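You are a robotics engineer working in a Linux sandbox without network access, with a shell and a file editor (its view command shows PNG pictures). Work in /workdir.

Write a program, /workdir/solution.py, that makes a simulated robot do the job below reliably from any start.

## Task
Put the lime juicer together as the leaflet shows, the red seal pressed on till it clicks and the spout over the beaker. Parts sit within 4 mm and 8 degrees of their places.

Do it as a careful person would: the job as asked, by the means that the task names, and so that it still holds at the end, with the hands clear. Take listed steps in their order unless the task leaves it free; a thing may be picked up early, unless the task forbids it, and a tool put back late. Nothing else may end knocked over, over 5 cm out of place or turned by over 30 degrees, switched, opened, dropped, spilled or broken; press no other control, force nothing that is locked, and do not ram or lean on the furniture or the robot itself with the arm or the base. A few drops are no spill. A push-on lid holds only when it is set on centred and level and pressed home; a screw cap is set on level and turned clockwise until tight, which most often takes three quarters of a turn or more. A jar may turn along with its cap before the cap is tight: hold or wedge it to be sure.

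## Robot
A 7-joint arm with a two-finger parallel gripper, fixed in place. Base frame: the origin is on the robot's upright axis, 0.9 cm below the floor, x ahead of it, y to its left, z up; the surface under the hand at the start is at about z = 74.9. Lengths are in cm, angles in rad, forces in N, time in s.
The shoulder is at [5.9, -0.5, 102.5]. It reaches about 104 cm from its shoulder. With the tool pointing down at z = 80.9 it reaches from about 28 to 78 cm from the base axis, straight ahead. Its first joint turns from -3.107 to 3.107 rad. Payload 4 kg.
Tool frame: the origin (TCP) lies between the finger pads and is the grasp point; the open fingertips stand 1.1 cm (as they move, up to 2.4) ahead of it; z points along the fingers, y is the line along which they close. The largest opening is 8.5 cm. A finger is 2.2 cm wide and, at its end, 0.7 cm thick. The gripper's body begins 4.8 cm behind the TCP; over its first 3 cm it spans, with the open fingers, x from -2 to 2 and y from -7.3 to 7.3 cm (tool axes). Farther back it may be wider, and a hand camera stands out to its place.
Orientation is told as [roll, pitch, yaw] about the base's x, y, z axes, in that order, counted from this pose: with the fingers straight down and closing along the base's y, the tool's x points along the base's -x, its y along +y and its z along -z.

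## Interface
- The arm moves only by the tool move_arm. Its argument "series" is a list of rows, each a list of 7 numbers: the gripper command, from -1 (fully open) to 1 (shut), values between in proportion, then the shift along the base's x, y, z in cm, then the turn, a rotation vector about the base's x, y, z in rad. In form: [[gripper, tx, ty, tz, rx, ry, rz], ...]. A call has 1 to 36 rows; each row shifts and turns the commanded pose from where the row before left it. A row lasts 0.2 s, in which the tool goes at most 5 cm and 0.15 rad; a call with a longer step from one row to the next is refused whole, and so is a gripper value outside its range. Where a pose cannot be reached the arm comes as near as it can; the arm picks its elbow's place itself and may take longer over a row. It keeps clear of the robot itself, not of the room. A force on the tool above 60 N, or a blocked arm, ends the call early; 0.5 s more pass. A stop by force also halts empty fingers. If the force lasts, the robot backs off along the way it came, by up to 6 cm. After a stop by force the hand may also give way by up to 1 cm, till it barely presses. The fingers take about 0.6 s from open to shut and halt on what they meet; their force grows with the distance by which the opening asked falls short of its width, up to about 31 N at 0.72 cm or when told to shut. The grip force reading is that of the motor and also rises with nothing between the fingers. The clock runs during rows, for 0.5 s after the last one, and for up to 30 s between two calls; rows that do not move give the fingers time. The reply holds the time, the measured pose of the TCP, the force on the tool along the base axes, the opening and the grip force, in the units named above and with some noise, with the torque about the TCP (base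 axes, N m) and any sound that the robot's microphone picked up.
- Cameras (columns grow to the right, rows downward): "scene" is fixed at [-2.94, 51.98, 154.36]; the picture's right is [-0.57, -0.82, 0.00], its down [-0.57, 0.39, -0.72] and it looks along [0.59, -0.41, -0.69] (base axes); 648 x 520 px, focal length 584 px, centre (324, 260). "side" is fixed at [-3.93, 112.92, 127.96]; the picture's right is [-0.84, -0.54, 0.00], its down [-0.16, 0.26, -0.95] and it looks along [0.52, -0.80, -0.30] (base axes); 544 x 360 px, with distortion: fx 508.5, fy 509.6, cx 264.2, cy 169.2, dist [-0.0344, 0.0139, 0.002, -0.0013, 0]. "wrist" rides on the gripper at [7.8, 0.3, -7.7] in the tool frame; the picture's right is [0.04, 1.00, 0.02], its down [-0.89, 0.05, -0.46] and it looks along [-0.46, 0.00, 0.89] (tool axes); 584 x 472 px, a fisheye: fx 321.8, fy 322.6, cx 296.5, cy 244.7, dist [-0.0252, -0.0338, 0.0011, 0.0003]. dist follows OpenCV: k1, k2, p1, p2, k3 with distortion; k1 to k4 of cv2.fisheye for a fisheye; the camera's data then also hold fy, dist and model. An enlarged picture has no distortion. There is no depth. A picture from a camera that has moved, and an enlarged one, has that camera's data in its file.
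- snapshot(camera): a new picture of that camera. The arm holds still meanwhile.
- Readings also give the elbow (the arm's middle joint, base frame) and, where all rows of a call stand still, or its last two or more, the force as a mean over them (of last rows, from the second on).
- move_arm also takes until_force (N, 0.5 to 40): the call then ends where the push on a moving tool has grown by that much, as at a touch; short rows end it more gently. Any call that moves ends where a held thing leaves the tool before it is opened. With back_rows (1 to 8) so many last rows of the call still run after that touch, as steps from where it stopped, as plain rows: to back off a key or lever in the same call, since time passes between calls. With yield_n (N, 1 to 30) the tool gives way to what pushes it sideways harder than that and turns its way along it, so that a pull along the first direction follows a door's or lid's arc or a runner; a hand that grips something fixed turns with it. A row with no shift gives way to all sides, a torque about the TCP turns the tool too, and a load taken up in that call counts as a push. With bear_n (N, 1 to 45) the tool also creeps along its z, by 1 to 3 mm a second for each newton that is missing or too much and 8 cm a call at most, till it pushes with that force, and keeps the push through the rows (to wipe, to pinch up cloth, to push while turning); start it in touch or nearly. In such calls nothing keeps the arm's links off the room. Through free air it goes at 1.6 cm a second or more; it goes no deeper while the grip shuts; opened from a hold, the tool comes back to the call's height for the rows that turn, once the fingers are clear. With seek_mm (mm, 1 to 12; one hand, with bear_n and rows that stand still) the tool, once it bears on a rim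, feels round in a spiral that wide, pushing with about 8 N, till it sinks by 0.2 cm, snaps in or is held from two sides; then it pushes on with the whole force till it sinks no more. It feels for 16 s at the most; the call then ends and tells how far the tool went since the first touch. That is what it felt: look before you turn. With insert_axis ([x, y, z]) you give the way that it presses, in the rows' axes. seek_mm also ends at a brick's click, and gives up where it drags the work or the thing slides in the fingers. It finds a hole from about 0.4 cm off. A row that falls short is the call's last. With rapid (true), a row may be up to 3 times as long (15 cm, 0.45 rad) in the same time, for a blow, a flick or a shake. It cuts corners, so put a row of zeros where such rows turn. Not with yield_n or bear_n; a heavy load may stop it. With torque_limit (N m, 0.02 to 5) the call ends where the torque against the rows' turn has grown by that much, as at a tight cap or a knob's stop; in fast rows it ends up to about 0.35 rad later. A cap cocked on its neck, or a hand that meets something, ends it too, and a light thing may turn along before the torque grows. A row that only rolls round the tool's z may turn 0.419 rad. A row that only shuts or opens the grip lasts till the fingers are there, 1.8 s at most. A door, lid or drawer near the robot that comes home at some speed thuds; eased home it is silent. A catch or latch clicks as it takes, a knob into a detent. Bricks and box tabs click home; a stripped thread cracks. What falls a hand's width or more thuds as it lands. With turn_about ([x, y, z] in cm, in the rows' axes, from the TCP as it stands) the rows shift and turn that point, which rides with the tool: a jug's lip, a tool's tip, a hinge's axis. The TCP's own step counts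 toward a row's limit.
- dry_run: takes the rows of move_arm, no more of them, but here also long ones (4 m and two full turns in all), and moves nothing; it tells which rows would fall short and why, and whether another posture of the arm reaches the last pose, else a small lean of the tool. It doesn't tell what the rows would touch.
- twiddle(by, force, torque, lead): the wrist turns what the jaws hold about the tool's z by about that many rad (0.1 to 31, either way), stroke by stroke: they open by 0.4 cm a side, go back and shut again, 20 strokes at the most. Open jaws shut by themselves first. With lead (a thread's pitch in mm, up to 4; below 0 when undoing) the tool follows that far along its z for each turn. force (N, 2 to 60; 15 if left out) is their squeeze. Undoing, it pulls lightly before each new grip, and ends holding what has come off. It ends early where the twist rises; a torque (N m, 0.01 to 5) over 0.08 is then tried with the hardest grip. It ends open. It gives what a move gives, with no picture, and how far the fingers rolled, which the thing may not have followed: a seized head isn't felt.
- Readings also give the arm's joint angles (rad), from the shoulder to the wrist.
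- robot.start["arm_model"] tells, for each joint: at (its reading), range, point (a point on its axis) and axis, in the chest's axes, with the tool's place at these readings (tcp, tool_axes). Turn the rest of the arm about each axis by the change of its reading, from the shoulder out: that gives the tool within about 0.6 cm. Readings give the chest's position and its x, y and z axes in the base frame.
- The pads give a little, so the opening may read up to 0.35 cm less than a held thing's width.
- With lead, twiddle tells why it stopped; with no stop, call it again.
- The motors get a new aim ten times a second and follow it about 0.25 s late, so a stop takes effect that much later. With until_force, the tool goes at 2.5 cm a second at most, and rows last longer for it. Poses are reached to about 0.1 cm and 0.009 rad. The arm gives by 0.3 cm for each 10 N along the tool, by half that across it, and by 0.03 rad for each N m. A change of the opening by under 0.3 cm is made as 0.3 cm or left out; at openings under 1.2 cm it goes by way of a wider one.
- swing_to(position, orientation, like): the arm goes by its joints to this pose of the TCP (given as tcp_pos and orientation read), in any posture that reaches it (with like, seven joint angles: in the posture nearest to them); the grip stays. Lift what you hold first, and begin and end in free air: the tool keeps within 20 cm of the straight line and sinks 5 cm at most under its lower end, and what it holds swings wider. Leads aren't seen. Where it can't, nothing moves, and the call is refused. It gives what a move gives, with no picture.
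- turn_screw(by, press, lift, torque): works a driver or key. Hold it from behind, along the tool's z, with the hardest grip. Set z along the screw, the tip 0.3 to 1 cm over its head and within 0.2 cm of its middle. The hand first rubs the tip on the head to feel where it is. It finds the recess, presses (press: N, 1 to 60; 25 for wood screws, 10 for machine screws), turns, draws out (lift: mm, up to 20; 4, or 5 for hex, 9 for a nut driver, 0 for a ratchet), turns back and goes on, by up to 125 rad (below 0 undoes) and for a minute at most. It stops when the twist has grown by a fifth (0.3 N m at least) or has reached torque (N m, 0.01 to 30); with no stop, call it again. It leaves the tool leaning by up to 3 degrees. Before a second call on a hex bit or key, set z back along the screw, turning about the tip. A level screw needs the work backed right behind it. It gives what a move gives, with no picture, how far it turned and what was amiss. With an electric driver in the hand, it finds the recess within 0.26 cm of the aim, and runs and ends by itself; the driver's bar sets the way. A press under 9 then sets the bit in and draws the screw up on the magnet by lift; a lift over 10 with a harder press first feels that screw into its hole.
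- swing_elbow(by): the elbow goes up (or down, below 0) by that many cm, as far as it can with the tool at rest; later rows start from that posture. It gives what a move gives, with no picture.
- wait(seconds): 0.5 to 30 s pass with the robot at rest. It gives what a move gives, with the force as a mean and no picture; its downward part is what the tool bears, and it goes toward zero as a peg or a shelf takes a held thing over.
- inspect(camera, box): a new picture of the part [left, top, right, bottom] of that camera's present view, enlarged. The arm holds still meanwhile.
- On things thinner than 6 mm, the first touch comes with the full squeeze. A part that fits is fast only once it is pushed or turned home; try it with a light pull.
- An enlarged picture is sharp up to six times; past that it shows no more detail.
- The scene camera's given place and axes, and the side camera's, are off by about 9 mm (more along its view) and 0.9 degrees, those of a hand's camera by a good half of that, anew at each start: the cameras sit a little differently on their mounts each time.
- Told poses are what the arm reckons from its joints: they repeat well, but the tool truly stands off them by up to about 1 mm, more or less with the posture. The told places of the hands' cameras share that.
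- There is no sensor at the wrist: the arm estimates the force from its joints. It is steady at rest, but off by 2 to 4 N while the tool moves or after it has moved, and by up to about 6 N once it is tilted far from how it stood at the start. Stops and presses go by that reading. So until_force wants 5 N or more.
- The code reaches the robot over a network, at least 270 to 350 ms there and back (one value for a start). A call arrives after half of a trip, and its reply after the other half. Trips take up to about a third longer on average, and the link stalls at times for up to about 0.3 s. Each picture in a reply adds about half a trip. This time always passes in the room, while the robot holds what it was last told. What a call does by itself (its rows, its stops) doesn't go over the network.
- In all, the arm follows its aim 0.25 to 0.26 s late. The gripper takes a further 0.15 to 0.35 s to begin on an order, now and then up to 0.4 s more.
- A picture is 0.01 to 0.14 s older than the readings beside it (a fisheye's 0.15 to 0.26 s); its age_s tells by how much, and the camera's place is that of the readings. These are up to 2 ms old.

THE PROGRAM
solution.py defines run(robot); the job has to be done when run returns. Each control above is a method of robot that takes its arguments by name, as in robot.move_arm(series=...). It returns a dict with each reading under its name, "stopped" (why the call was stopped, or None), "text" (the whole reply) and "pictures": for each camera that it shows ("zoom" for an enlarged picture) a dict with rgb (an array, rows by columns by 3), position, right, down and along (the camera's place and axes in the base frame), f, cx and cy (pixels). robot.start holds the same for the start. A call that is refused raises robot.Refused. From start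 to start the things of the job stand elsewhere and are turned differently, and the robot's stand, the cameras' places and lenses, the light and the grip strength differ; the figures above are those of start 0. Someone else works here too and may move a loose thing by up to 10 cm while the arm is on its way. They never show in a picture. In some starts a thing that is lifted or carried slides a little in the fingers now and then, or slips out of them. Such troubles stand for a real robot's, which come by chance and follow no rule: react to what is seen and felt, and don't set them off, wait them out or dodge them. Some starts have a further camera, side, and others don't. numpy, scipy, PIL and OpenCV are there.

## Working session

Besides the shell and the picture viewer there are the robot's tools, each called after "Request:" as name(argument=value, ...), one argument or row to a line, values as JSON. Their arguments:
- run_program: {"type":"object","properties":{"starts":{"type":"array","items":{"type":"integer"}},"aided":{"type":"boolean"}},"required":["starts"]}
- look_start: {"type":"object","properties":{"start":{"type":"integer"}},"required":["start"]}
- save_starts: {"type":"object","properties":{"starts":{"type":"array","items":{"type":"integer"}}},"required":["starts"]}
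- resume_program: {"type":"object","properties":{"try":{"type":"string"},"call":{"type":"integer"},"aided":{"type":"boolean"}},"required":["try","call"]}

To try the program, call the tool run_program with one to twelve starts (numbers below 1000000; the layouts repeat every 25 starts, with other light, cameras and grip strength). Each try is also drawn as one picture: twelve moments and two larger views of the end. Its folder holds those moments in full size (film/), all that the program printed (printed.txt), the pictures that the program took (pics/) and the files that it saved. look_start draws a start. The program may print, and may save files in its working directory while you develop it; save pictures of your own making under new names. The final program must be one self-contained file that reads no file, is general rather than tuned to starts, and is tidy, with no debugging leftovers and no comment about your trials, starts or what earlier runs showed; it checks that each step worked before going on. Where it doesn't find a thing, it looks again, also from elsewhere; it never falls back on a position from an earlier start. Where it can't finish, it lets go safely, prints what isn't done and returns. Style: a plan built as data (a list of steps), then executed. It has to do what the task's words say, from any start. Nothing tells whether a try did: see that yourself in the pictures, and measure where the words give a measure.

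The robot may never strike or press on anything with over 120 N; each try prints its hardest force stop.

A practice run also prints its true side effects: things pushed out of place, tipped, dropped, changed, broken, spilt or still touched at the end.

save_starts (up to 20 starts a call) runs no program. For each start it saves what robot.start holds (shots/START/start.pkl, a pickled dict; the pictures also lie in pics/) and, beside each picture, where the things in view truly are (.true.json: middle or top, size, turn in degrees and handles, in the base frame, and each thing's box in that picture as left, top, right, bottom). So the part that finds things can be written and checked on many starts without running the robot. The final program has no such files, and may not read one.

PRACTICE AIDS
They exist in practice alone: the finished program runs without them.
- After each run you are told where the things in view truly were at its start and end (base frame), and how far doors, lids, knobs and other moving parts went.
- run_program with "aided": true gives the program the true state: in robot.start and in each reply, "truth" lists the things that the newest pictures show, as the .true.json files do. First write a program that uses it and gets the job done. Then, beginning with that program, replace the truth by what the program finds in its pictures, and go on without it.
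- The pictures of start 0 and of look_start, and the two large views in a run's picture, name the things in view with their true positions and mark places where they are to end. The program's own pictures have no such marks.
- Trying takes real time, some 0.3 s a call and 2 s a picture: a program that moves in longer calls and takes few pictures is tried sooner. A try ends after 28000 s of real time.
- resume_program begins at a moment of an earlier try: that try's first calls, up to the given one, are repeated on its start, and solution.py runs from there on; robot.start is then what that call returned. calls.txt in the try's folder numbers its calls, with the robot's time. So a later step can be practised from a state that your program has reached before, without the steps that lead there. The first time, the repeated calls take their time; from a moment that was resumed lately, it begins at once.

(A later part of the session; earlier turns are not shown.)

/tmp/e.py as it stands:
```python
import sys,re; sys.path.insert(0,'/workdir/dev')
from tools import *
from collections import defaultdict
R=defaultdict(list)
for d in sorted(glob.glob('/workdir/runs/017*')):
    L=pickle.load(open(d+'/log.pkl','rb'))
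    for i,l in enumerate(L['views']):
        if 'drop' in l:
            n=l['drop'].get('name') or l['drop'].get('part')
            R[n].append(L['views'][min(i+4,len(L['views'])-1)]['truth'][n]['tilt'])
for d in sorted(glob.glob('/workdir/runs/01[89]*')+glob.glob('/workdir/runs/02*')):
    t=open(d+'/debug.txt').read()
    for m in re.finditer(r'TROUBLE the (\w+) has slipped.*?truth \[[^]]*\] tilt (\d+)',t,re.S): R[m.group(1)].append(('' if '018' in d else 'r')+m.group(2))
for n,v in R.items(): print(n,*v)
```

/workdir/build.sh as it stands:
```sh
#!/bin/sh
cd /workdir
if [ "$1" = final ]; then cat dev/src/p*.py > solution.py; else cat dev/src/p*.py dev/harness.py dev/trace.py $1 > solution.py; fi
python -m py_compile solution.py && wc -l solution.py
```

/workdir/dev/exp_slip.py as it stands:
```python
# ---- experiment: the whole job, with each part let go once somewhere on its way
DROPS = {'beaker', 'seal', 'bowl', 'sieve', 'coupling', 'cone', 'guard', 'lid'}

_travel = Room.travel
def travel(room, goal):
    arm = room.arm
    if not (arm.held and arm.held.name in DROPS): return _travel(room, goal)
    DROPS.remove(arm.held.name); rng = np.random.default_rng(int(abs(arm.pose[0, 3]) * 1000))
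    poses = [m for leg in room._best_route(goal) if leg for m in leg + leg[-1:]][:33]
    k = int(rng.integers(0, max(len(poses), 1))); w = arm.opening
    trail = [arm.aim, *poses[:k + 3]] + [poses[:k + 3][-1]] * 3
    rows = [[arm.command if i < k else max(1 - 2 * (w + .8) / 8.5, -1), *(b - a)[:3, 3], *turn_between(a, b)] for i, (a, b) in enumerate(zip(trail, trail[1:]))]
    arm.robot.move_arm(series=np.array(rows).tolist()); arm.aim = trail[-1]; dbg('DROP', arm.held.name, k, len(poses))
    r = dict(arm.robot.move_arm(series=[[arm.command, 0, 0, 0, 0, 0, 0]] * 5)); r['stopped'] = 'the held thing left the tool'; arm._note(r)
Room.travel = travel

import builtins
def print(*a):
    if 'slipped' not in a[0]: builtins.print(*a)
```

```bash
cd /workdir && cat dev/src/p6_job.py
```

```text
# ---------------------------------------------------------------- looking

OVERVIEWS = [(0.75, 44, 0.4), (0.35, 57, 0.55), (0, 40, 0.3), (-0.35, 57, 0.55), (-0.8, 50, 0.45)]  # bearing, distance, lean
BASE_VIEWS = [(36, 0, 0.3), (30, -1, 0.55), (17, -2, 0.1), (17, 0, -0.05), (19, 1, 0.55), (30, 2, 0)]  # distance, heading, lean
LEAST_SURENESS = 0.42


class Eyes:
    """Keeps the room's bodies up to date."""

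    def __init__(self, room):
        self.room, self.arm = room, room.arm
        self.calibrated = False
        self.misses = 0  # searches in a row that did not find what was wanted
        self.first_views = {}
        self.wood = None  # the table's colour

    def fit(self, name, views, spread):
        group = self.room.group(name)
        body, *riders = (self.room.bodies[member] for member in group)
        return Fit(body, views, spread, self.room.others(*group), riders)

    def look_at(self, body, distance, heading=None, lean=0.25, target=None, margin=0.0):
        self.room.travel(self.room.viewpoint(body, body.middle if target is None else target, distance, heading, lean))
        return self.arm.look(body.points + margin * unit(body.points - body.middle))

    def overview(self, aside):
        """Wide pictures of the whole table."""
        arm, views = self.arm, []
        order = 1 if arm.pose[1, 3] > 0 else -1
        for bearing, distance, lean in OVERVIEWS[::order]:
            self.room.travel(arm.from_polar([bearing + aside, distance, 114, 0, lean, 0]))
            arm.raise_elbow()
            views.append(arm.look())
        return views[::order]

    def calibrate(self):
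        """Measures the camera's mount, the table's height and the juicer's size on the base."""
        room, views = self.room, []
        for distance, heading, lean in BASE_VIEWS:
            base = room.bodies["base"]
            views.append(self.look_at(base, distance, heading, lean, base.to_world(11 * UP)))
            if self.fit("base", views[-1:], doubt(0.6, 0.6, 0, 0.05, 0.02)).match < 0.45:
                raise Trouble("the base is not where it was")
            self.arm.raise_elbow()
        for spread in (doubt(0.5, 0.6, 0, 0.05, 0.03, 1.0), doubt(0.1, 0.1, 0, 0.01, 0.005, 0.2)):
            fit = self.fit("base", views, spread)
            if fit.worst < 0.4:
                raise Trouble("the pictures of the base do not agree")
            self.arm.mount += fit.mount_change
            room.bodies["base"] = fit.body
        room.table, room.scale = fit.body.position[2], fit.body.scale
        self.calibrated = True

    def find_base(self, survey):
        """Finds the base, with all that has been put on it so far."""
        room = self.room
        riders = [room.bodies[name].moved(inverse(room.bodies["base"].pose)) for name in room.stack[1:]]
        spread = doubt(0.4, yaw=0.15) if self.calibrated else doubt(1.0, 0.7, 0, 0.15, 0.03, 0.5)
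        sureness, base = survey.find("base", [], spread, riders)
        if sureness < LEAST_SURENESS:
            raise Trouble("the base is not found")
        if self.calibrated:
            room.update(base)
            self.locate("base", [self.look_at(base, 30)], doubt(0.3, yaw=0.05))
        else:
            room.bodies = {"base": base, "leaflet": survey.find_leaflet()}
            self.calibrate()
            room.bodies["leaflet"] = survey.find_leaflet()

    def examine(self, step, spot):
        """Looks at a spot from two sides; tells how sure it is that the part is there, and how it lies."""
        room = self.room
        part = Body(step.part, pose(spot), room.scale)
        part = part.moved(pose(-UP * part.height / 2))
        views = [self.look_at(part, 24, heading, 0.1, margin=3.0) for heading in (-1.0, 1.0)]
        fit = fit_any_way(part, (0, 0.35, *step.tilts), views, room.others())
        part = fit.body
        if (fit.match < LEAST_SURENESS or part.points[:, 2].min() < room.table - 0.4
                or not any(has_its_colour(part, view, self.wood) for view in views)):
            return 0.0, None
        if ON_HEAD in step.tilts:  # its two ends look much alike: see one of them from the front
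            heading = wrap(np.arctan2(*part.pose[1::-1, 2]) - self.arm.bearing(spot), np.pi)
            views.append(self.look_at(part, 24, heading, 0.45 - 0.65 * np.sin(tilt_of(part.pose))))
            ends = [Fit(way, views, doubt(0.1, 0.1, 0.03, 0.05), room.others()) for way in (part, part.flipped())]
            part = max(ends, key=lambda fit: fit.evidence).body
        if room.stands(part):
            part = part.at(pose((*part.position[:2], room.table), UP * yaw_of(part.pose)))
        return fit.match, part

    def search(self, step, spots):
        """Finds the part at the spot where it shows best. One that rests on the table ends the search."""
        finds = [(0.0, None)]
        for spot in spots:
            with suppress(NoWay):
                finds.append(self.examine(step, spot))
            sureness, part = finds[-1]
            if sureness > 0.65 or (sureness > 0.5 and part.points[:, 2].min() < self.room.table + 0.3):
                break
        sureness, part = max(finds, key=lambda find: find[0])
        if part:
            self.room.bodies[step.part] = part

    def survey(self, step, closely=False):
        """Looks at the whole table and finds the base and all loose parts anew, that of the step closely if asked."""
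        room, held = self.room, self.arm.held
        aside = (0, 0.17, -0.17)[self.misses % 3]
        survey = Survey(self.overview(aside), room)
        earlier, self.wood = self.first_views.setdefault(aside, survey.views), survey.wood
        self.misses += 1
        loose = [name for name in MARKS if name not in room.stack and not room.is_on_stack(name)]
        for name in loose:
            room.bodies.pop(name, None)
        if not self.calibrated or self.fit("base", survey.views, doubt(0.1, yaw=0.01)).match < LEAST_MATCH:
            self.find_base(survey)
        for name in sorted(loose, key=lambda name: closely and name == step.part):
            sureness, body = survey.find(name, room.others(), doubt(0.3, yaw=0.15))
            if sureness > LEAST_SURENESS and not (held and name == step.part):
                room.bodies[name] = body
        if not len(room.outline):
            room.outline = cv2.convexHull(np.float32(np.concatenate([body.points[:, :2] for body in room.others()])))
        if closely and step.part in loose and not held:
            standing = [room.bodies.pop(step.part).middle] if step.part in room.bodies else []
            spots = survey.spots(step.part, room.others(), earlier)
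            self.search(step, standing + [spot for spot in spots
                                          if not standing or np.linalg.norm(spot - standing[0]) > 2])
        if held or step.part in room.bodies:
            self.misses = 0

    def locate(self, name, views, spread):
        """Measures a thing anew. A loose part that is not there any more is forgotten."""
        if not self.room.stands(self.room.bodies[name]):
            spread = np.maximum(spread, doubt(0.15, 0.15, 0.03, 0.03))
        fit = self.fit(name, views, spread)
        if fit.worst < LEAST_MATCH:
            if name not in self.room.stack:
                del self.room.bodies[name]
            raise Trouble(f"the {name} is not where it was")
        self.room.update(fit.body)
        return fit.body

    def find_turn(self, name, view):
        """Tries a located part every way round, since one flat, rib or wall looks much like the next."""
        part, others = self.room.bodies[name], self.room.others(name)
        fits = [Fit(part.at(part.pose @ spin(turn)), [view], doubt(0.08, yaw=0.06), others)
                for turn in np.arange(0, part.shape.repeat + 0.01, 0.13)]
        self.room.update(max(fits, key=lambda fit: fit.evidence).body)
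        return self.room.bodies[name]

    def measure_held(self, grip):
        """Measures how the held part sits between the pads, along which it may slide and pivot."""
        arm = self.arm
        view = arm.look(arm.load_at(arm.pose).points)
        pinch = apply(view.tool, UP * (fingertip(arm.opening) - (grip.high - grip.low) / 2))
        squashed = replace(view.held, scale=view.held.scale * (1 - grip.soft / grip.width / 7))
        for slack in (1, 3):
            fit = Fit(squashed, [view], slack * doubt((0.2, 0.04), 0.25, (0.012, 0.06), 0.04), self.room.others(),
                      pivot=pose(pinch, UP * hand_angles(view.tool)[0]))
            if fit.match > LEAST_MATCH + 0.15 * (slack == 1):
                arm.held = fit.body.moved(inverse(view.tool))
                arm.held.scale = view.held.scale
                return
        raise Trouble(f"the {arm.held.name} has shifted in the fingers")


# ---------------------------------------------------------------- the job

ATTEMPTS = 8
NUDGES = [(0, 0), (0, 0), (0.13, 0), (-0.07, 0.11), (-0.07, -0.11)]  # tried in turn when a part does not go in
PRESS = Grip(1.5, 1.0, 1.1)  # the fingertips on the seal, one on each side of the shaft
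HARDEST_PRESS = 50.0
AWKWARD = 4.5  # a grasp that costs more is worth a detour
OUTER_PARTS = ("beaker", "bowl", "guard", "lid")


class Job:
    def __init__(self, robot):
        self.arm = Arm(robot)
        self.room = Room(self.arm)
        self.eyes = Eyes(self.room)
        self.grasp = None
        self.troubles = (Trouble, robot.Refused)

    def seat(self, step):
        """The pose in which the part belongs."""
        base = self.room.bodies["base"]
        return pose(base.to_world(np.array(step.seat)), UP * yaw_of(base.pose))

    def is_seated(self, step):
        if step.part not in self.room.bodies:
            return False
        part, seat = self.room.bodies[step.part], self.seat(step)
        twist = wrap(yaw_of(part.pose) - yaw_of(seat), step.period) if step.period else 0.0
        return np.linalg.norm(part.position - seat[:3, 3]) < 0.32 and tilt_of(part.pose) < 0.06 and abs(twist) < 0.13

    def tool_for(self, goal):
        return goal @ inverse(self.arm.held.pose)

    def pick(self, step, grasp, view):
        arm, room = self.arm, self.room
        part, hold, grip = room.bodies[step.part], grasp.hold, grasp.grip
        part.pose = part.pose @ spin(grasp.pick.turn)
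        above = part.top + 1.0 - apply(part.pose @ hold, hand_points(grasp.pick.opening)[0])[:, 2].min()
        room.travel(raised(part.pose @ hold, above + 3))
        part = self.eyes.locate(part.name, [view, arm.look(part.points)], doubt(0.1, 0.05, yaw=0.03))
        arm.set_opening(grasp.pick.opening)
        arm.ease(raised(part.pose @ hold, above))
        arm.ease(raised(part.pose @ hold, 0.3))
        part = self.eyes.locate(part.name, [arm.look(part.points)], doubt(0.05, yaw=0.005))
        arm.align(part.pose @ hold)
        arm.set_opening(grip.soft and grip.width * part.scale - grip.soft)
        if abs(arm.opening - grip.width * part.scale) > 0.45 or arm.opening < 0.15:
            raise Trouble(f"the fingers missed the {part.name}")
        arm.held, self.grasp = room.bodies.pop(part.name).moved(inverse(arm.pose)), grasp
        arm.least_opening = max(arm.opening - 0.6, 0.1)
        arm.ease(raised(arm.aim, 1.5))

    def lower(self, goal):
        """Lowers the held part gently, giving way where it rubs; tells how far above the goal it came to a stop."""
        arm = self.arm
        idle, left = arm.force, arm.load_at(arm.pose).position[2] - goal[2, 3]
        for _ in range(5):
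            arm.line(raised(arm.aim, -left - 0.15), 0.15, rest=1, until_force=6)
            before, left = left, arm.load_at(arm.pose).position[2] - goal[2, 3]
            if left < 0.25 or left > before - 0.25:
                break
            arm.line(pose(0.025 * (arm.force - idle) * [1, 1, 0]) @ arm.aim)
        return left

    def release(self, opening):
        arm = self.arm
        part = arm.load_at(arm.pose)
        self.room.bodies[part.name], arm.held = part, None
        arm.set_opening(opening)
        arm.line(raised(arm.aim, max(part.top + 5.5 - arm.pose[2, 3], 3)), 1.5, rest=1)

    def juicer_in_sight(self, tool):
        """The share of the juicer that the camera sees past the held part."""
        return self.arm.view_from(tool).shows(self.room.stack_points).mean()

    def sight(self, step, turn):
        """Measures the held part and, unless that hides it, the juicer; gives the pose to aim the part at.

        That lies halfway between the base's axis and the axis of what the part sits on.
        """
        self.eyes.measure_held(self.grasp.grip)
        if self.juicer_in_sight(self.arm.pose) > 0.12:
            self.eyes.locate("base", [self.arm.look(self.room.stack_points)], doubt(0.1, 0.03, yaw=0.005))
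        off_centre = self.room.bodies[step.onto].position - self.room.bodies["base"].position
        return pose(off_centre * [0.5, 0.5, 0]) @ self.seat(step) @ spin(turn)

    def insert(self, step):
        arm, room, turn = self.arm, self.room, self.grasp.place.turn
        hover = self.seat(step) @ spin(turn)
        hover[2, 3] = room.skyline + 3
        if step.hover:
            hover[:3, 3] = room.bodies["base"].to_world(np.array(step.hover))
        elif self.juicer_in_sight(self.tool_for(hover)) < 0.15:
            hover[:2, 3] -= 5 * unit(self.tool_for(hover)[:2, 0])
        room.travel(self.tool_for(hover))
        if not step.hover:
            arm.raise_elbow()
        goal = self.sight(step, turn)
        arm.ease(self.tool_for(raised(goal, (hover - goal)[2, 3])))
        arm.ease(self.tool_for(raised(goal, step.depth + 1.0)))
        for number, nudge in enumerate(NUDGES):
            goal = pose((*nudge, 0)) @ self.sight(step, turn)
            arm.align(self.tool_for(raised(goal, step.depth + 0.5)))
            if self.lower(goal) < 0.4:
                return self.release(self.grasp.place.opening)
            arm.line(self.tool_for(raised(goal, step.depth + 1.0)), 0.5, rest=1)
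            if step.part == "cone":  # its socket lies under every second rib
                turn += step.period * (-1) ** number
                arm.align(self.tool_for(raised(self.seat(step) @ spin(turn), step.depth + 1.0)))
        raise Trouble(f"the {step.part} does not go in")

    def put_down(self, step):
        """Leaves the held part on a bare spot of the table."""
        arm = self.arm
        tool, opening = best_rest(self.room, step, self.grasp.grip)
        self.room.travel(raised(tool, LOW_PARTS + HEADROOM))
        if not arm.line(raised(tool, 0.8), 0.5, until_force=8):
            arm.line(raised(tool, -0.15), 0.15, rest=1, until_force=6)
        self.release(opening)
        arm.set_opening(FULL_OPENING)

    def push_free(self, step):
        """Slides a part that lies too close to something for the fingers into the open."""
        arm = self.arm
        part = self.room.bodies[step.part]
        start, end = best_push(self.room, step, part)
        above = part.top - self.room.table + 2
        self.room.travel(raised(start, above + 3))
        arm.set_opening(0.0)
        arm.ease(start)
        arm.line(end, 0.4, rest=1, until_force=6)
        self.room.update(part.moved(pose(0.8 * (arm.pose - start)[:3, 3])))
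        arm.line(between(arm.aim, start, 0.15), 0.5)
        arm.line(raised(arm.aim, above + 3), 1.5, rest=1)
        arm.set_opening(FULL_OPENING)

    def fetch(self, step):
        """Takes the part so that it can be carried to its seat. One that lies or is hard to get at is moved first."""
        arm, room, eyes = self.arm, self.room, self.eyes
        for moves in range(5):
            if step.part not in room.bodies:
                raise Trouble(f"the {step.part} is not found")
            view = eyes.look_at(room.bodies[step.part], 22)
            arm.raise_elbow()
            eyes.locate(step.part, [view], doubt(0.4, yaw=0.2))
            part = eyes.find_turn(step.part, view)
            grasp = best_grasp(room, step, part, self.seat(step))
            if grasp and (grasp.cost < AWKWARD or moves):
                return self.pick(step, grasp, view)
            grasp = best_grasp(room, step, part)
            if grasp:
                self.pick(step, grasp, view)
                self.put_down(step)
            else:
                self.push_free(step)
            if grasp is None or tilt_of(part.pose) > 0.1:
                eyes.search(step, [room.bodies.pop(step.part).middle])
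        raise Trouble(f"the hand cannot get at the {step.part}")

    def press(self, step):
        """Presses the seal down, harder and harder, until it clicks. The hand gives way to forces from the side."""
        arm, part = self.arm, self.room.bodies[step.part].at(self.seat(step))
        grasp = best_grasp(self.room, replace(step, grips=(PRESS,), period=np.pi / 3), part)
        if grasp is None:
            raise Trouble(f"the hand cannot get at the {step.part}")
        tool = part.pose @ spin(grasp.pick.turn) @ grasp.hold
        self.room.travel(raised(tool, step.depth + 1.0))
        arm.set_opening(PRESS.width * part.scale)
        arm.align(raised(tool, step.depth))
        arm.ease(raised(tool, 0.6))
        idle = arm.force
        arm.line(raised(tool, -0.1), 0.15, rest=1, until_force=6)
        for _ in range(24):
            if arm.clicks or arm.force[2] > HARDEST_PRESS:
                break
            arm.follow([pose(0.025 * (arm.force - idle) * [1, 1, 0] - 0.27 * UP) @ arm.aim], rest=2)
        for _ in range(12):
            if arm.force[2] < 7:
                break
            arm.follow([pose(0.025 * (arm.force - idle) * [1, 1, 0] + 0.6 * UP) @ arm.aim], rest=1)
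        arm.line(raised(tool, step.depth + 2), 1.0, rest=1)
        if not arm.clicks:
            raise Trouble(f"the {step.part} does not click")

    def check_seat(self, step):
        arm, room, eyes = self.arm, self.room, self.eyes
        part = room.bodies[step.part]
        arm.set_opening(FULL_OPENING)
        views = [arm.look(part.points), eyes.look_at(part, 20, lean=0.6)]
        eyes.locate("base", [arm.look(room.stack_points)], doubt(0.1, 0.03, yaw=0.01))
        eyes.locate(part.name, views, doubt(0.15, 0.3, 0.05, 0.1))
        if not self.is_seated(step):
            raise Trouble(f"the {step.part} does not sit right")

    def carry_out(self, step):
        if self.is_seated(step):
            self.check_seat(step)
        else:
            self.fetch(step)
            self.insert(step)
        if step.clicks and not self.arm.clicks:
            self.press(step)
        self.check_seat(step)
        self.room.stack.append(step.part)

    def back_off(self):
        """Frees the hand from whatever it does not carry and lifts it clear of everything."""
        arm = self.arm
        if not arm.held:
            arm.set_opening(min(arm.opening + 0.8, FULL_OPENING))
        arm.line(arm.drawn_in(raised(arm.aim, max(self.room.skyline + 10 - arm.pose[2, 3], 0))), 1.5, rest=1)
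        if not arm.held:
            arm.set_opening(FULL_OPENING)

    def recover(self, step):
        """Gets back to an empty hand and a table on which everything is known."""
        self.back_off()
        self.eyes.survey(step, closely=self.eyes.calibrated)
        if self.arm.held:
            self.put_down(step)

    def complete(self, step):
        """Tries a step until it has worked; tells whether it did."""
        self.arm.clicks = 0
        for attempt in range(ATTEMPTS):
            try:
                if attempt:
                    self.recover(step)
                elif not self.eyes.calibrated:
                    self.eyes.survey(step)
                self.carry_out(step)
                return True
            except self.troubles as trouble:
                print(f"{step.part}: {str(trouble).partition(';')[0]}")
        return False

    def give_up(self, step):
        """Sets down what the hand holds, if need be on whatever is right under it, and takes the hand away."""
        arm = self.arm
        with suppress(*self.troubles):
            if arm.held:
                self.back_off()
                self.put_down(step)
        with suppress(*self.troubles):
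            if arm.held:
                arm.line(raised(arm.aim, self.room.table - arm.pose[2, 3]), 0.3, until_force=6)
                self.release(min(arm.opening + 1, FULL_OPENING))
        with suppress(*self.troubles):
            self.back_off()

    def review(self):
        """A last look, from well clear of the juicer, at the parts that still show; names those out of place."""
        room = self.room
        base = room.bodies["base"]
        heading = wrap(yaw_of(base.pose) - self.arm.bearing(base.position))
        room.travel(room.viewpoint(room.bodies["beaker"], base.to_world(np.array([5, 0, 14])), 34, heading, 0.0))
        view = self.arm.look(room.stack_points)
        fits = {name: self.eyes.fit(name, [view], doubt(0.1, 0.05, 0.01, 0.02)) for name in OUTER_PARTS}
        return [name for name, fit in fits.items() if fit.seen > 40 and fit.match < 0.6 * LEAST_MATCH]


def run(robot):
    job = Job(robot)
    for number, step in enumerate(PLAN):
        if not job.complete(step):
            job.give_up(step)
            print("Not done:", ", ".join(left.part for left in PLAN[number:]))
            return
    try:
        disturbed = job.review()
        print("Not done, no longer in place: " + ", ".join(disturbed) if disturbed else "The juicer is put together.")
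    except job.troubles as trouble:
        job.give_up(PLAN[-1])
        print(f"All parts are on, but the last look failed: {trouble}")
```

```bash
cd /workdir && head -n -4 dev/exp_slip.py > /tmp/e.py && cp /tmp/e.py dev/exp_slip.py && tail -3 dev/exp_slip.py && ./build.sh dev/exp_slip.py && cat dev/src/p4_arm.py
```

```text
    arm.robot.move_arm(series=np.array(rows).tolist()); arm.aim = trail[-1]; dbg('DROP', arm.held.name, k, len(poses))
    r = dict(arm.robot.move_arm(series=[[arm.command, 0, 0, 0, 0, 0, 0]] * 5)); r['stopped'] = 'the held thing left the tool'; arm._note(r)
Room.travel = travel
1973 solution.py


# ---------------------------------------------------------------- the arm


class Trouble(Exception):
    """Something did not go as planned; the step looks again and starts over."""


class NoWay(Trouble):
    """The hand cannot get somewhere; nothing has moved."""


class Arm:
    """Moves the tool and takes the hand camera's pictures."""

    def __init__(self, robot):
        self.robot, self.reading = robot, robot.start
        self.aim, self.command = self.pose, -1.0
        self.clicks = 0
        model = robot.start["arm_model"]
        joints, chest = np.array(model["point"]), np.array(robot.start["chest position"])
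        self.shoulder = chest + [*joints[0, :2], joints[1, 2]]
        self.upper, self.lower, self.hand = np.linalg.norm(
            np.diff([joints[1], joints[3], joints[5], model["tcp"]], axis=0), axis=1)
        self.shortest, self.longest = 27.0, self.upper + self.lower - 1.1
        self.mount = np.zeros(6)
        self.lens = inverse(self.pose) @ View(robot.start["pictures"]["wrist"], self.mount).told
        self.held = None  # the body in the fingers, with its pose in the tool frame
        self.least_opening = 0.0  # fingers that close farther have lost it

    @property
    def pose(self):
        matrix = pose(self.reading["tcp_pos"])
        matrix[:3, :3] = Rotation.from_euler("xyz", self.reading["orientation"]).as_matrix() @ np.diag([-1, 1, -1])
        return matrix

    @property
    def opening(self):
        return self.reading["grip_width"]

    @property
    def force(self):
        return np.array(self.reading["contact_force"])

    def wrist(self, poses):
        """The wrist's centre as seen from the shoulder."""
        return poses[..., :3, 3] - self.hand * poses[..., :3, 2] - self.shoulder

    def bearing(self, point):
        return np.arctan2(point[1] - self.shoulder[1], point[0] - self.shoulder[0])

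    def posture(self, poses):
        """Joint angles that reach each pose with the elbow up."""
        poses = np.reshape(poses, (-1, 4, 4))
        wrist = self.wrist(poses)
        span = np.linalg.norm(wrist, axis=1)
        swing = np.arctan2(wrist[:, 1], wrist[:, 0])
        bend = np.arccos(np.clip((span ** 2 - self.upper ** 2 - self.lower ** 2) / (2 * self.upper * self.lower), -1, 1))
        lift = np.arccos(wrist[:, 2] / span) - np.arctan2(np.sin(bend), self.upper / self.lower + np.cos(bend))
        forearm = Rotation.from_euler("ZY", np.c_[swing, lift + bend]).as_matrix()
        rest = forearm.transpose(0, 2, 1) @ poses[:, :3, :3]
        return np.c_[swing, lift, 0 * lift, bend, -np.arctan2(rest[:, 1, 2], rest[:, 0, 2]),
                     np.arccos(np.clip(rest[:, 2, 2], -1, 1)), np.arctan2(rest[:, 2, 1], rest[:, 2, 0])]

    def strain(self, poses):
        """0 for poses that are easy to reach, 1 for each joint at its limit, infinite beyond."""
        joints = self.posture(poses)
        span = np.linalg.norm(self.wrist(np.reshape(poses, (-1, 4, 4))), axis=1)
        ranges = [(span, self.longest - 4, self.longest), (span, self.shortest + 3, self.shortest),
                  (abs(joints[:, 4]), 1.0, 1.5), (joints[:, 5], 1.65, 1.92), (joints[:, 5], 0.45, 0.2),
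                  (abs(joints[:, 6]), 1.6, 2.8)]
        shares = np.array([np.maximum((value - easy) / (limit - easy), 0) for value, easy, limit in ranges])
        return np.where(shares.max(0) > 1.02, np.inf, (shares ** 2).sum(0))

    def bulk(self):
        """Points on the hand and on what it holds, in the tool frame."""
        points = box_points(finger_boxes(self.opening) + HOUSING, 2.5)
        return np.r_[points, self.held.points[::3]] if self.held else points

    def forearm(self, tool):
        """Points on the underside of the forearm."""
        swing, lift = self.posture(tool)[0, :2]
        elbow = self.upper * circle(np.sin(lift), np.cos(lift), np.array([swing]))[0]
        line = self.shoulder + np.linspace(elbow, self.wrist(tool), 12)
        return (line[:, None] + np.r_[circle(4.0, -3.0, np.arange(6.0)), [-5 * UP]]).reshape(-1, 3)

    def drawn_in(self, matrix):
        """The pose, shifted level toward or from the shoulder as far as the arm's length demands."""
        wrist = self.wrist(matrix)
        limits = np.sqrt(np.maximum(np.array([self.shortest, self.longest]) ** 2 - wrist[2] ** 2, 0))
        distance = np.hypot(*wrist[:2])
        return pose(wrist * [1, 1, 0] * (np.clip(distance, *limits) / distance - 1)) @ matrix

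    def to_polar(self, matrix):
        """Bearing, distance and height of a pose, then its heading from that bearing, its lean and its roll."""
        bearing, (heading, lean, roll) = self.bearing(matrix[:3, 3]), hand_angles(matrix)
        distance = np.hypot(*(matrix[:2, 3] - self.shoulder[:2]))
        return np.array([bearing, distance, matrix[2, 3], wrap(heading - bearing), lean, roll])

    def from_polar(self, polar):
        bearing, distance, height, heading, lean, roll = polar
        place = self.shoulder[:2] + distance * np.array([np.cos(bearing), np.sin(bearing)])
        return hand_pose([*place, height], bearing + heading, lean, roll)

    def _note(self, reading):
        """Takes a reply. The joints stick a little, so a small miss corrects the aim only in part."""
        self.reading = reading
        if reading["stopped"] or self.error(self.aim) > 0.5:
            self.aim = self.pose
        self.aim = between(self.aim, self.pose, max(0.25, 1 - 0.15 / (self.error(self.aim) + 1e-6)))
        heard = reading["text"].partition("heard:")[2].partition("\n")[0]
        self.clicks += "snap" in heard or "click" in heard
        if self.held and ("left the" in str(reading["stopped"]) or self.opening < self.least_opening):
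            name, self.held = self.held.name, None
            raise Trouble(f"the {name} has slipped out of the fingers")

    def follow(self, poses, rest=0, **options):
        """Goes through the poses, one a row, then rests for some rows. Tells why it stopped early, if it did."""
        poses = poses + [poses[-1] if poses else self.aim] * rest
        for first in range(0, len(poses), 36):
            trail = [self.aim, *poses[first:first + 36]]
            rows = [[self.command, *(b - a)[:3, 3], *turn_between(a, b)] for a, b in zip(trail, trail[1:])]
            self.aim = trail[-1]
            self._note(self.robot.move_arm(series=np.array(rows).tolist(), **options))
            if self.reading["stopped"] or "out of reach" in self.reading["text"]:
                return self.reading["stopped"] or "out of reach"
        return None

    def line(self, goal, stride=3.0, rest=0, **options):
        length, turn = np.linalg.norm([(goal - self.aim)[:3, 3], turn_between(self.aim, goal)], axis=1)
        count = int(max(length / stride, turn / 0.12)) + 1
        return self.follow([between(self.aim, goal, (k + 1) / count) for k in range(count)], rest, **options)

    def error(self, goal):
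        """How far the tool is from a pose; a turn counts as it would 8 cm from the TCP."""
        return np.hypot(np.linalg.norm((goal - self.pose)[:3, 3]), 8 * np.linalg.norm(turn_between(self.pose, goal)))

    def align(self, goal):
        """Goes straight to a pose nearby and corrects what is left over."""
        for _ in range(3):
            stopped = self.line(goal, 2.0, rest=1)
            if stopped:
                raise Trouble(stopped)
            if self.error(goal) < 0.1:
                break

    def ease(self, goal):
        """Goes straight to a pose and expects to touch nothing on the way."""
        stopped = self.line(goal, 1.0, until_force=9)
        if stopped:
            raise Trouble(stopped)

    def set_opening(self, opening):
        command = float(np.clip(1 - 2 * opening / FULL_OPENING, -1, 1))
        if command == self.command and abs(self.opening - opening) < 0.1:
            return
        self.command = command
        self.follow([], rest=6)
        for _ in range(3):
            before = self.opening
            if abs(before - opening) < 0.1:
                break
            self.follow([], rest=2)
            if abs(self.opening - before) < 0.03:
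                break

    def raise_elbow(self):
        """The elbow drifts sideways over many moves; this brings it back up. It wants room round the hand."""
        posture = self.posture(self.pose)[0]
        if abs(wrap(posture - self.reading["joint angles"])).max() < 0.45:
            return
        try:
            self._note(self.robot.swing_to(position=self.reading["tcp_pos"], orientation=self.reading["orientation"],
                                           like=posture.tolist()))
        except self.robot.Refused:
            self._note(self.robot.swing_elbow(by=10))

    def load_at(self, tool):
        """The held body as it stands with the tool at a pose."""
        return self.held and self.held.at(tool @ self.held.pose)

    def view_from(self, tool, picture=None):
        """The hand camera with the tool at a pose; without a picture it serves to plan with."""
        view = View(picture or self.robot.start["pictures"]["wrist"], self.mount)
        if picture is None:
            view.told = tool @ self.lens
        view.tool = view.told @ inverse(self.lens)
        view.opening, view.held = self.opening, self.load_at(view.tool)
        return view

    def look(self, points=None):
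        """A new picture, enlarged round the points if there are any."""
        box = None if points is None else self.view_from(self.pose).box_round(points)
        if box is None:
            return self.view_from(self.pose, self.robot.snapshot(camera="wrist")["pictures"]["wrist"])
        return self.view_from(self.pose, self.robot.inspect(camera="wrist", box=box)["pictures"]["zoom"])


# ---------------------------------------------------------------- moving among the things

HEADROOM = 2.8
LOW_PARTS = 4.7  # only the base and the beaker stand much taller


@cache
def hand_points(opening):
    """Points on the hand, and how much more room each wants than a fingertip does."""
    fingers = finger_boxes(opening)
    clouds = [box_points(fingers[:4], 0.5), box_points(fingers[4:], 1.0), box_points(HOUSING, 1.5)]
    return np.concatenate(clouds), np.repeat([0, 0.15, 0.6], [len(cloud) for cloud in clouds])


class Room:
    """What is known of the table, and ways across it that keep clear of everything."""

    def __init__(self, arm):
        self.arm = arm
        self.bodies = {}
        self.outline = np.zeros((0, 2), np.float32)  # of the part of the table on which things have stood
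        self.stack = ["base"]  # and what sits on it
        self.table, self.scale = 74.0, 0.97  # first guesses, until the base is measured

    @property
    def skyline(self):
        """The top of the tallest thing that may be moved."""
        return max([body.top for body in self.others("leaflet")], default=self.table + SHAPES["base"].height)

    @property
    def stack_points(self):
        return np.concatenate([self.bodies[name].points for name in self.stack])

    def group(self, name):
        """A thing's name, followed by the names of all that moves with it."""
        return self.stack if name == "base" else [name]

    def update(self, body):
        """Takes over a new measurement."""
        change = body.pose @ inverse(self.bodies[body.name].pose)
        for name in self.group(body.name):
            self.bodies[name] = self.bodies[name].moved(change)

    def stands(self, body):
        """Whether the body stands upright on the bare table."""
        return abs(body.position[2] - self.table) < 0.2 and tilt_of(body.pose) < 0.25 / body.shape.radius

    def is_on_stack(self, name):
        body = self.bodies.get(name)
        return body is not None and body.position[2] > self.table + 0.6 and self.bodies["base"].gap(
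            body.middle[None] * [1, 1, 0] + UP * self.table)[0] == 0

    def inland(self, point):
        """How far a point lies within the table's known outline."""
        return cv2.pointPolygonTest(self.outline, tuple(point[:2]), True)

    def others(self, *names):
        return [body for name, body in self.bodies.items() if name not in names]

    def clearance(self, points, wants=0.0, bodies=None):
        """The least distance of the points from the bodies, less what each point wants."""
        low, high = points.min(0)[:2], points.max(0)[:2]
        least = FAR
        for body in self.bodies.values() if bodies is None else bodies:
            extent = np.hypot(*body.shape.high[:2]) * body.scale + FAR
            if np.linalg.norm(np.clip(body.middle[:2], low, high) - body.middle[:2]) < extent:
                least = min(least, (body.gap(points) - wants).min())
        return least

    def _route(self, goal, height, distance):
        """The legs of a way up, across at that height and within that distance, and down."""
        arm = self.arm
        start, end = arm.to_polar(arm.aim), arm.to_polar(goal)
        tops = [np.r_[polar[:2], max(polar[2], height), polar[3:]] for polar in (start, end)]
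        inner = [np.r_[polar[0], min(polar[1], distance), polar[2:]] for polar in tops]
        stations = [start, tops[0], *inner, tops[1], end]
        stride = 3.5 if arm.held else 4.5
        legs = []
        for a, b in zip(stations, stations[1:]):
            change = b - a
            length = np.linalg.norm(change[:3] * [max(a[1], b[1]), 1, 1.2])
            turn = np.hypot(change[0] + change[3], change[4]) + abs(change[5])
            count = int(np.ceil(max(length / stride, turn / 0.135) - 1e-6))
            legs.append([arm.drawn_in(arm.from_polar(a + change * (k + 1) / count)) for k in range(count)])
        return legs

    def _best_route(self, goal):
        """The lowest way with room to spare. On a long way, an empty hand stays above everything."""
        arm, points = self.arm, self.arm.bulk()
        floor = self.table
        if np.hypot(*(arm.pose - goal)[:2, 3]) > 6:
            floor = self.table + LOW_PARTS if arm.held else self.skyline
        best, best_room = None, -np.inf
        lowest = (max if arm.held else min)(arm.pose[2, 3], goal[2, 3])
        for height in np.arange(lowest, max(lowest, self.table + 38) + 1, 2.0):
            for distance in (99, 62, 50, 42):
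                legs = self._route(goal, height, distance)
                across = legs[0][-1:] + legs[1] + legs[2] + legs[3]
                if not across:
                    return legs
                if arm.held and distance < 99 and min(self.inland(matrix[:3, 3]) for matrix in across) < 2:
                    break
                clouds = np.array([apply(matrix, points) for matrix in across])
                room = min(clouds[..., 2].min() - floor, HEADROOM)
                if room <= best_room + 0.05:
                    break
                room = min(room, *map(self.clearance, clouds)) - 0.5 * np.isinf(arm.strain(across)).any()
                if room >= HEADROOM:
                    return legs
                if room > best_room + 0.05:
                    best, best_room = legs, room
        if best_room < 0.5:
            raise NoWay("no free way for the hand")
        return best

    def travel(self, goal):
        """Goes up, across and straight down to the goal, or as near to it as the arm is long."""
        for _ in range(3):
            legs = [leg for leg in self._best_route(goal) if leg]
            stopped = self.arm.follow([matrix for leg in legs for matrix in leg + leg[-1:]], rest=1)
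            if stopped == "out of reach":
                self.arm.raise_elbow()
            elif stopped:
                raise Trouble(stopped)
            elif self.arm.error(self.arm.drawn_in(goal)) < 0.8:
                return
        raise Trouble("the arm does not reach its goal")

    def viewpoint(self, body, target, distance, heading=None, lean=0.25, margin=3.5):
        """A free tool pose, near the one asked for, from which the camera sees the body's point `target`."""
        arm = self.arm
        heading = arm.to_polar(arm.pose)[3] * 0.6 if heading is None else heading
        options = np.stack(np.meshgrid(np.arange(-2.4, 2.5, 0.4), np.arange(-0.2, 0.9, 0.15),
                                       distance + np.array([-4, 0, 3, 6, 10, 15]), [0.1, 0.3, 0.5]), -1).reshape(-1, 4)
        poses = []
        for turn, slant, away, aside in options:
            spot = LENS + away * np.array([-np.sin(aside), 0, np.cos(aside)])
            poses.append(hand_pose(target, arm.bearing(target) + turn, slant) @ pose(-spot))
        costs = abs(options - [heading, lean, distance, 0.4]) @ [0.6, 1.5, 0.08, 1.5] + 0.5 * arm.strain(poses)
        points, marks, others = arm.bulk(), body.points[::12], self.others(body.name)
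        best, best_cost = None, np.inf
        for k in np.argsort(costs):
            if costs[k] >= best_cost:
                break
            cloud = apply(poses[k], points)
            if cloud[:, 2].min() > self.table + 11 and self.clearance(cloud) >= margin:
                cost = costs[k] + 2.5 * (1 - arm.view_from(poses[k]).shows(marks, others).mean())
                if cost < best_cost:
                    best, best_cost = poses[k], cost
        if best is None:
            raise NoWay(f"no place from which to see the {body.name}")
        return best

    def free_places(self, part):
        """Points on the bare table, within easy reach, at which the part could be set down; the best first."""
        radius = np.linalg.norm(part.points - part.middle, axis=1).max()
        disc = np.concatenate([circle(share * radius, 0, np.arange(0, 6.2, 0.3)) for share in (0.3, 0.7, 1)])
        ranked = []
        for place in AREA[::2, ::2].reshape(-1, 3) + UP * self.table:
            if self.inland(place) > 4:
                distance = np.hypot(*(place - self.arm.shoulder)[:2])
                cost = 0.08 * abs(distance - 52) + 0.01 * np.linalg.norm(place - part.position)
                ranked.append((cost - self.clearance(place + disc) - self.clearance(place + disc / 2), place))
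        return [place for _, place in sorted(ranked, key=lambda pair: pair[0])]
```

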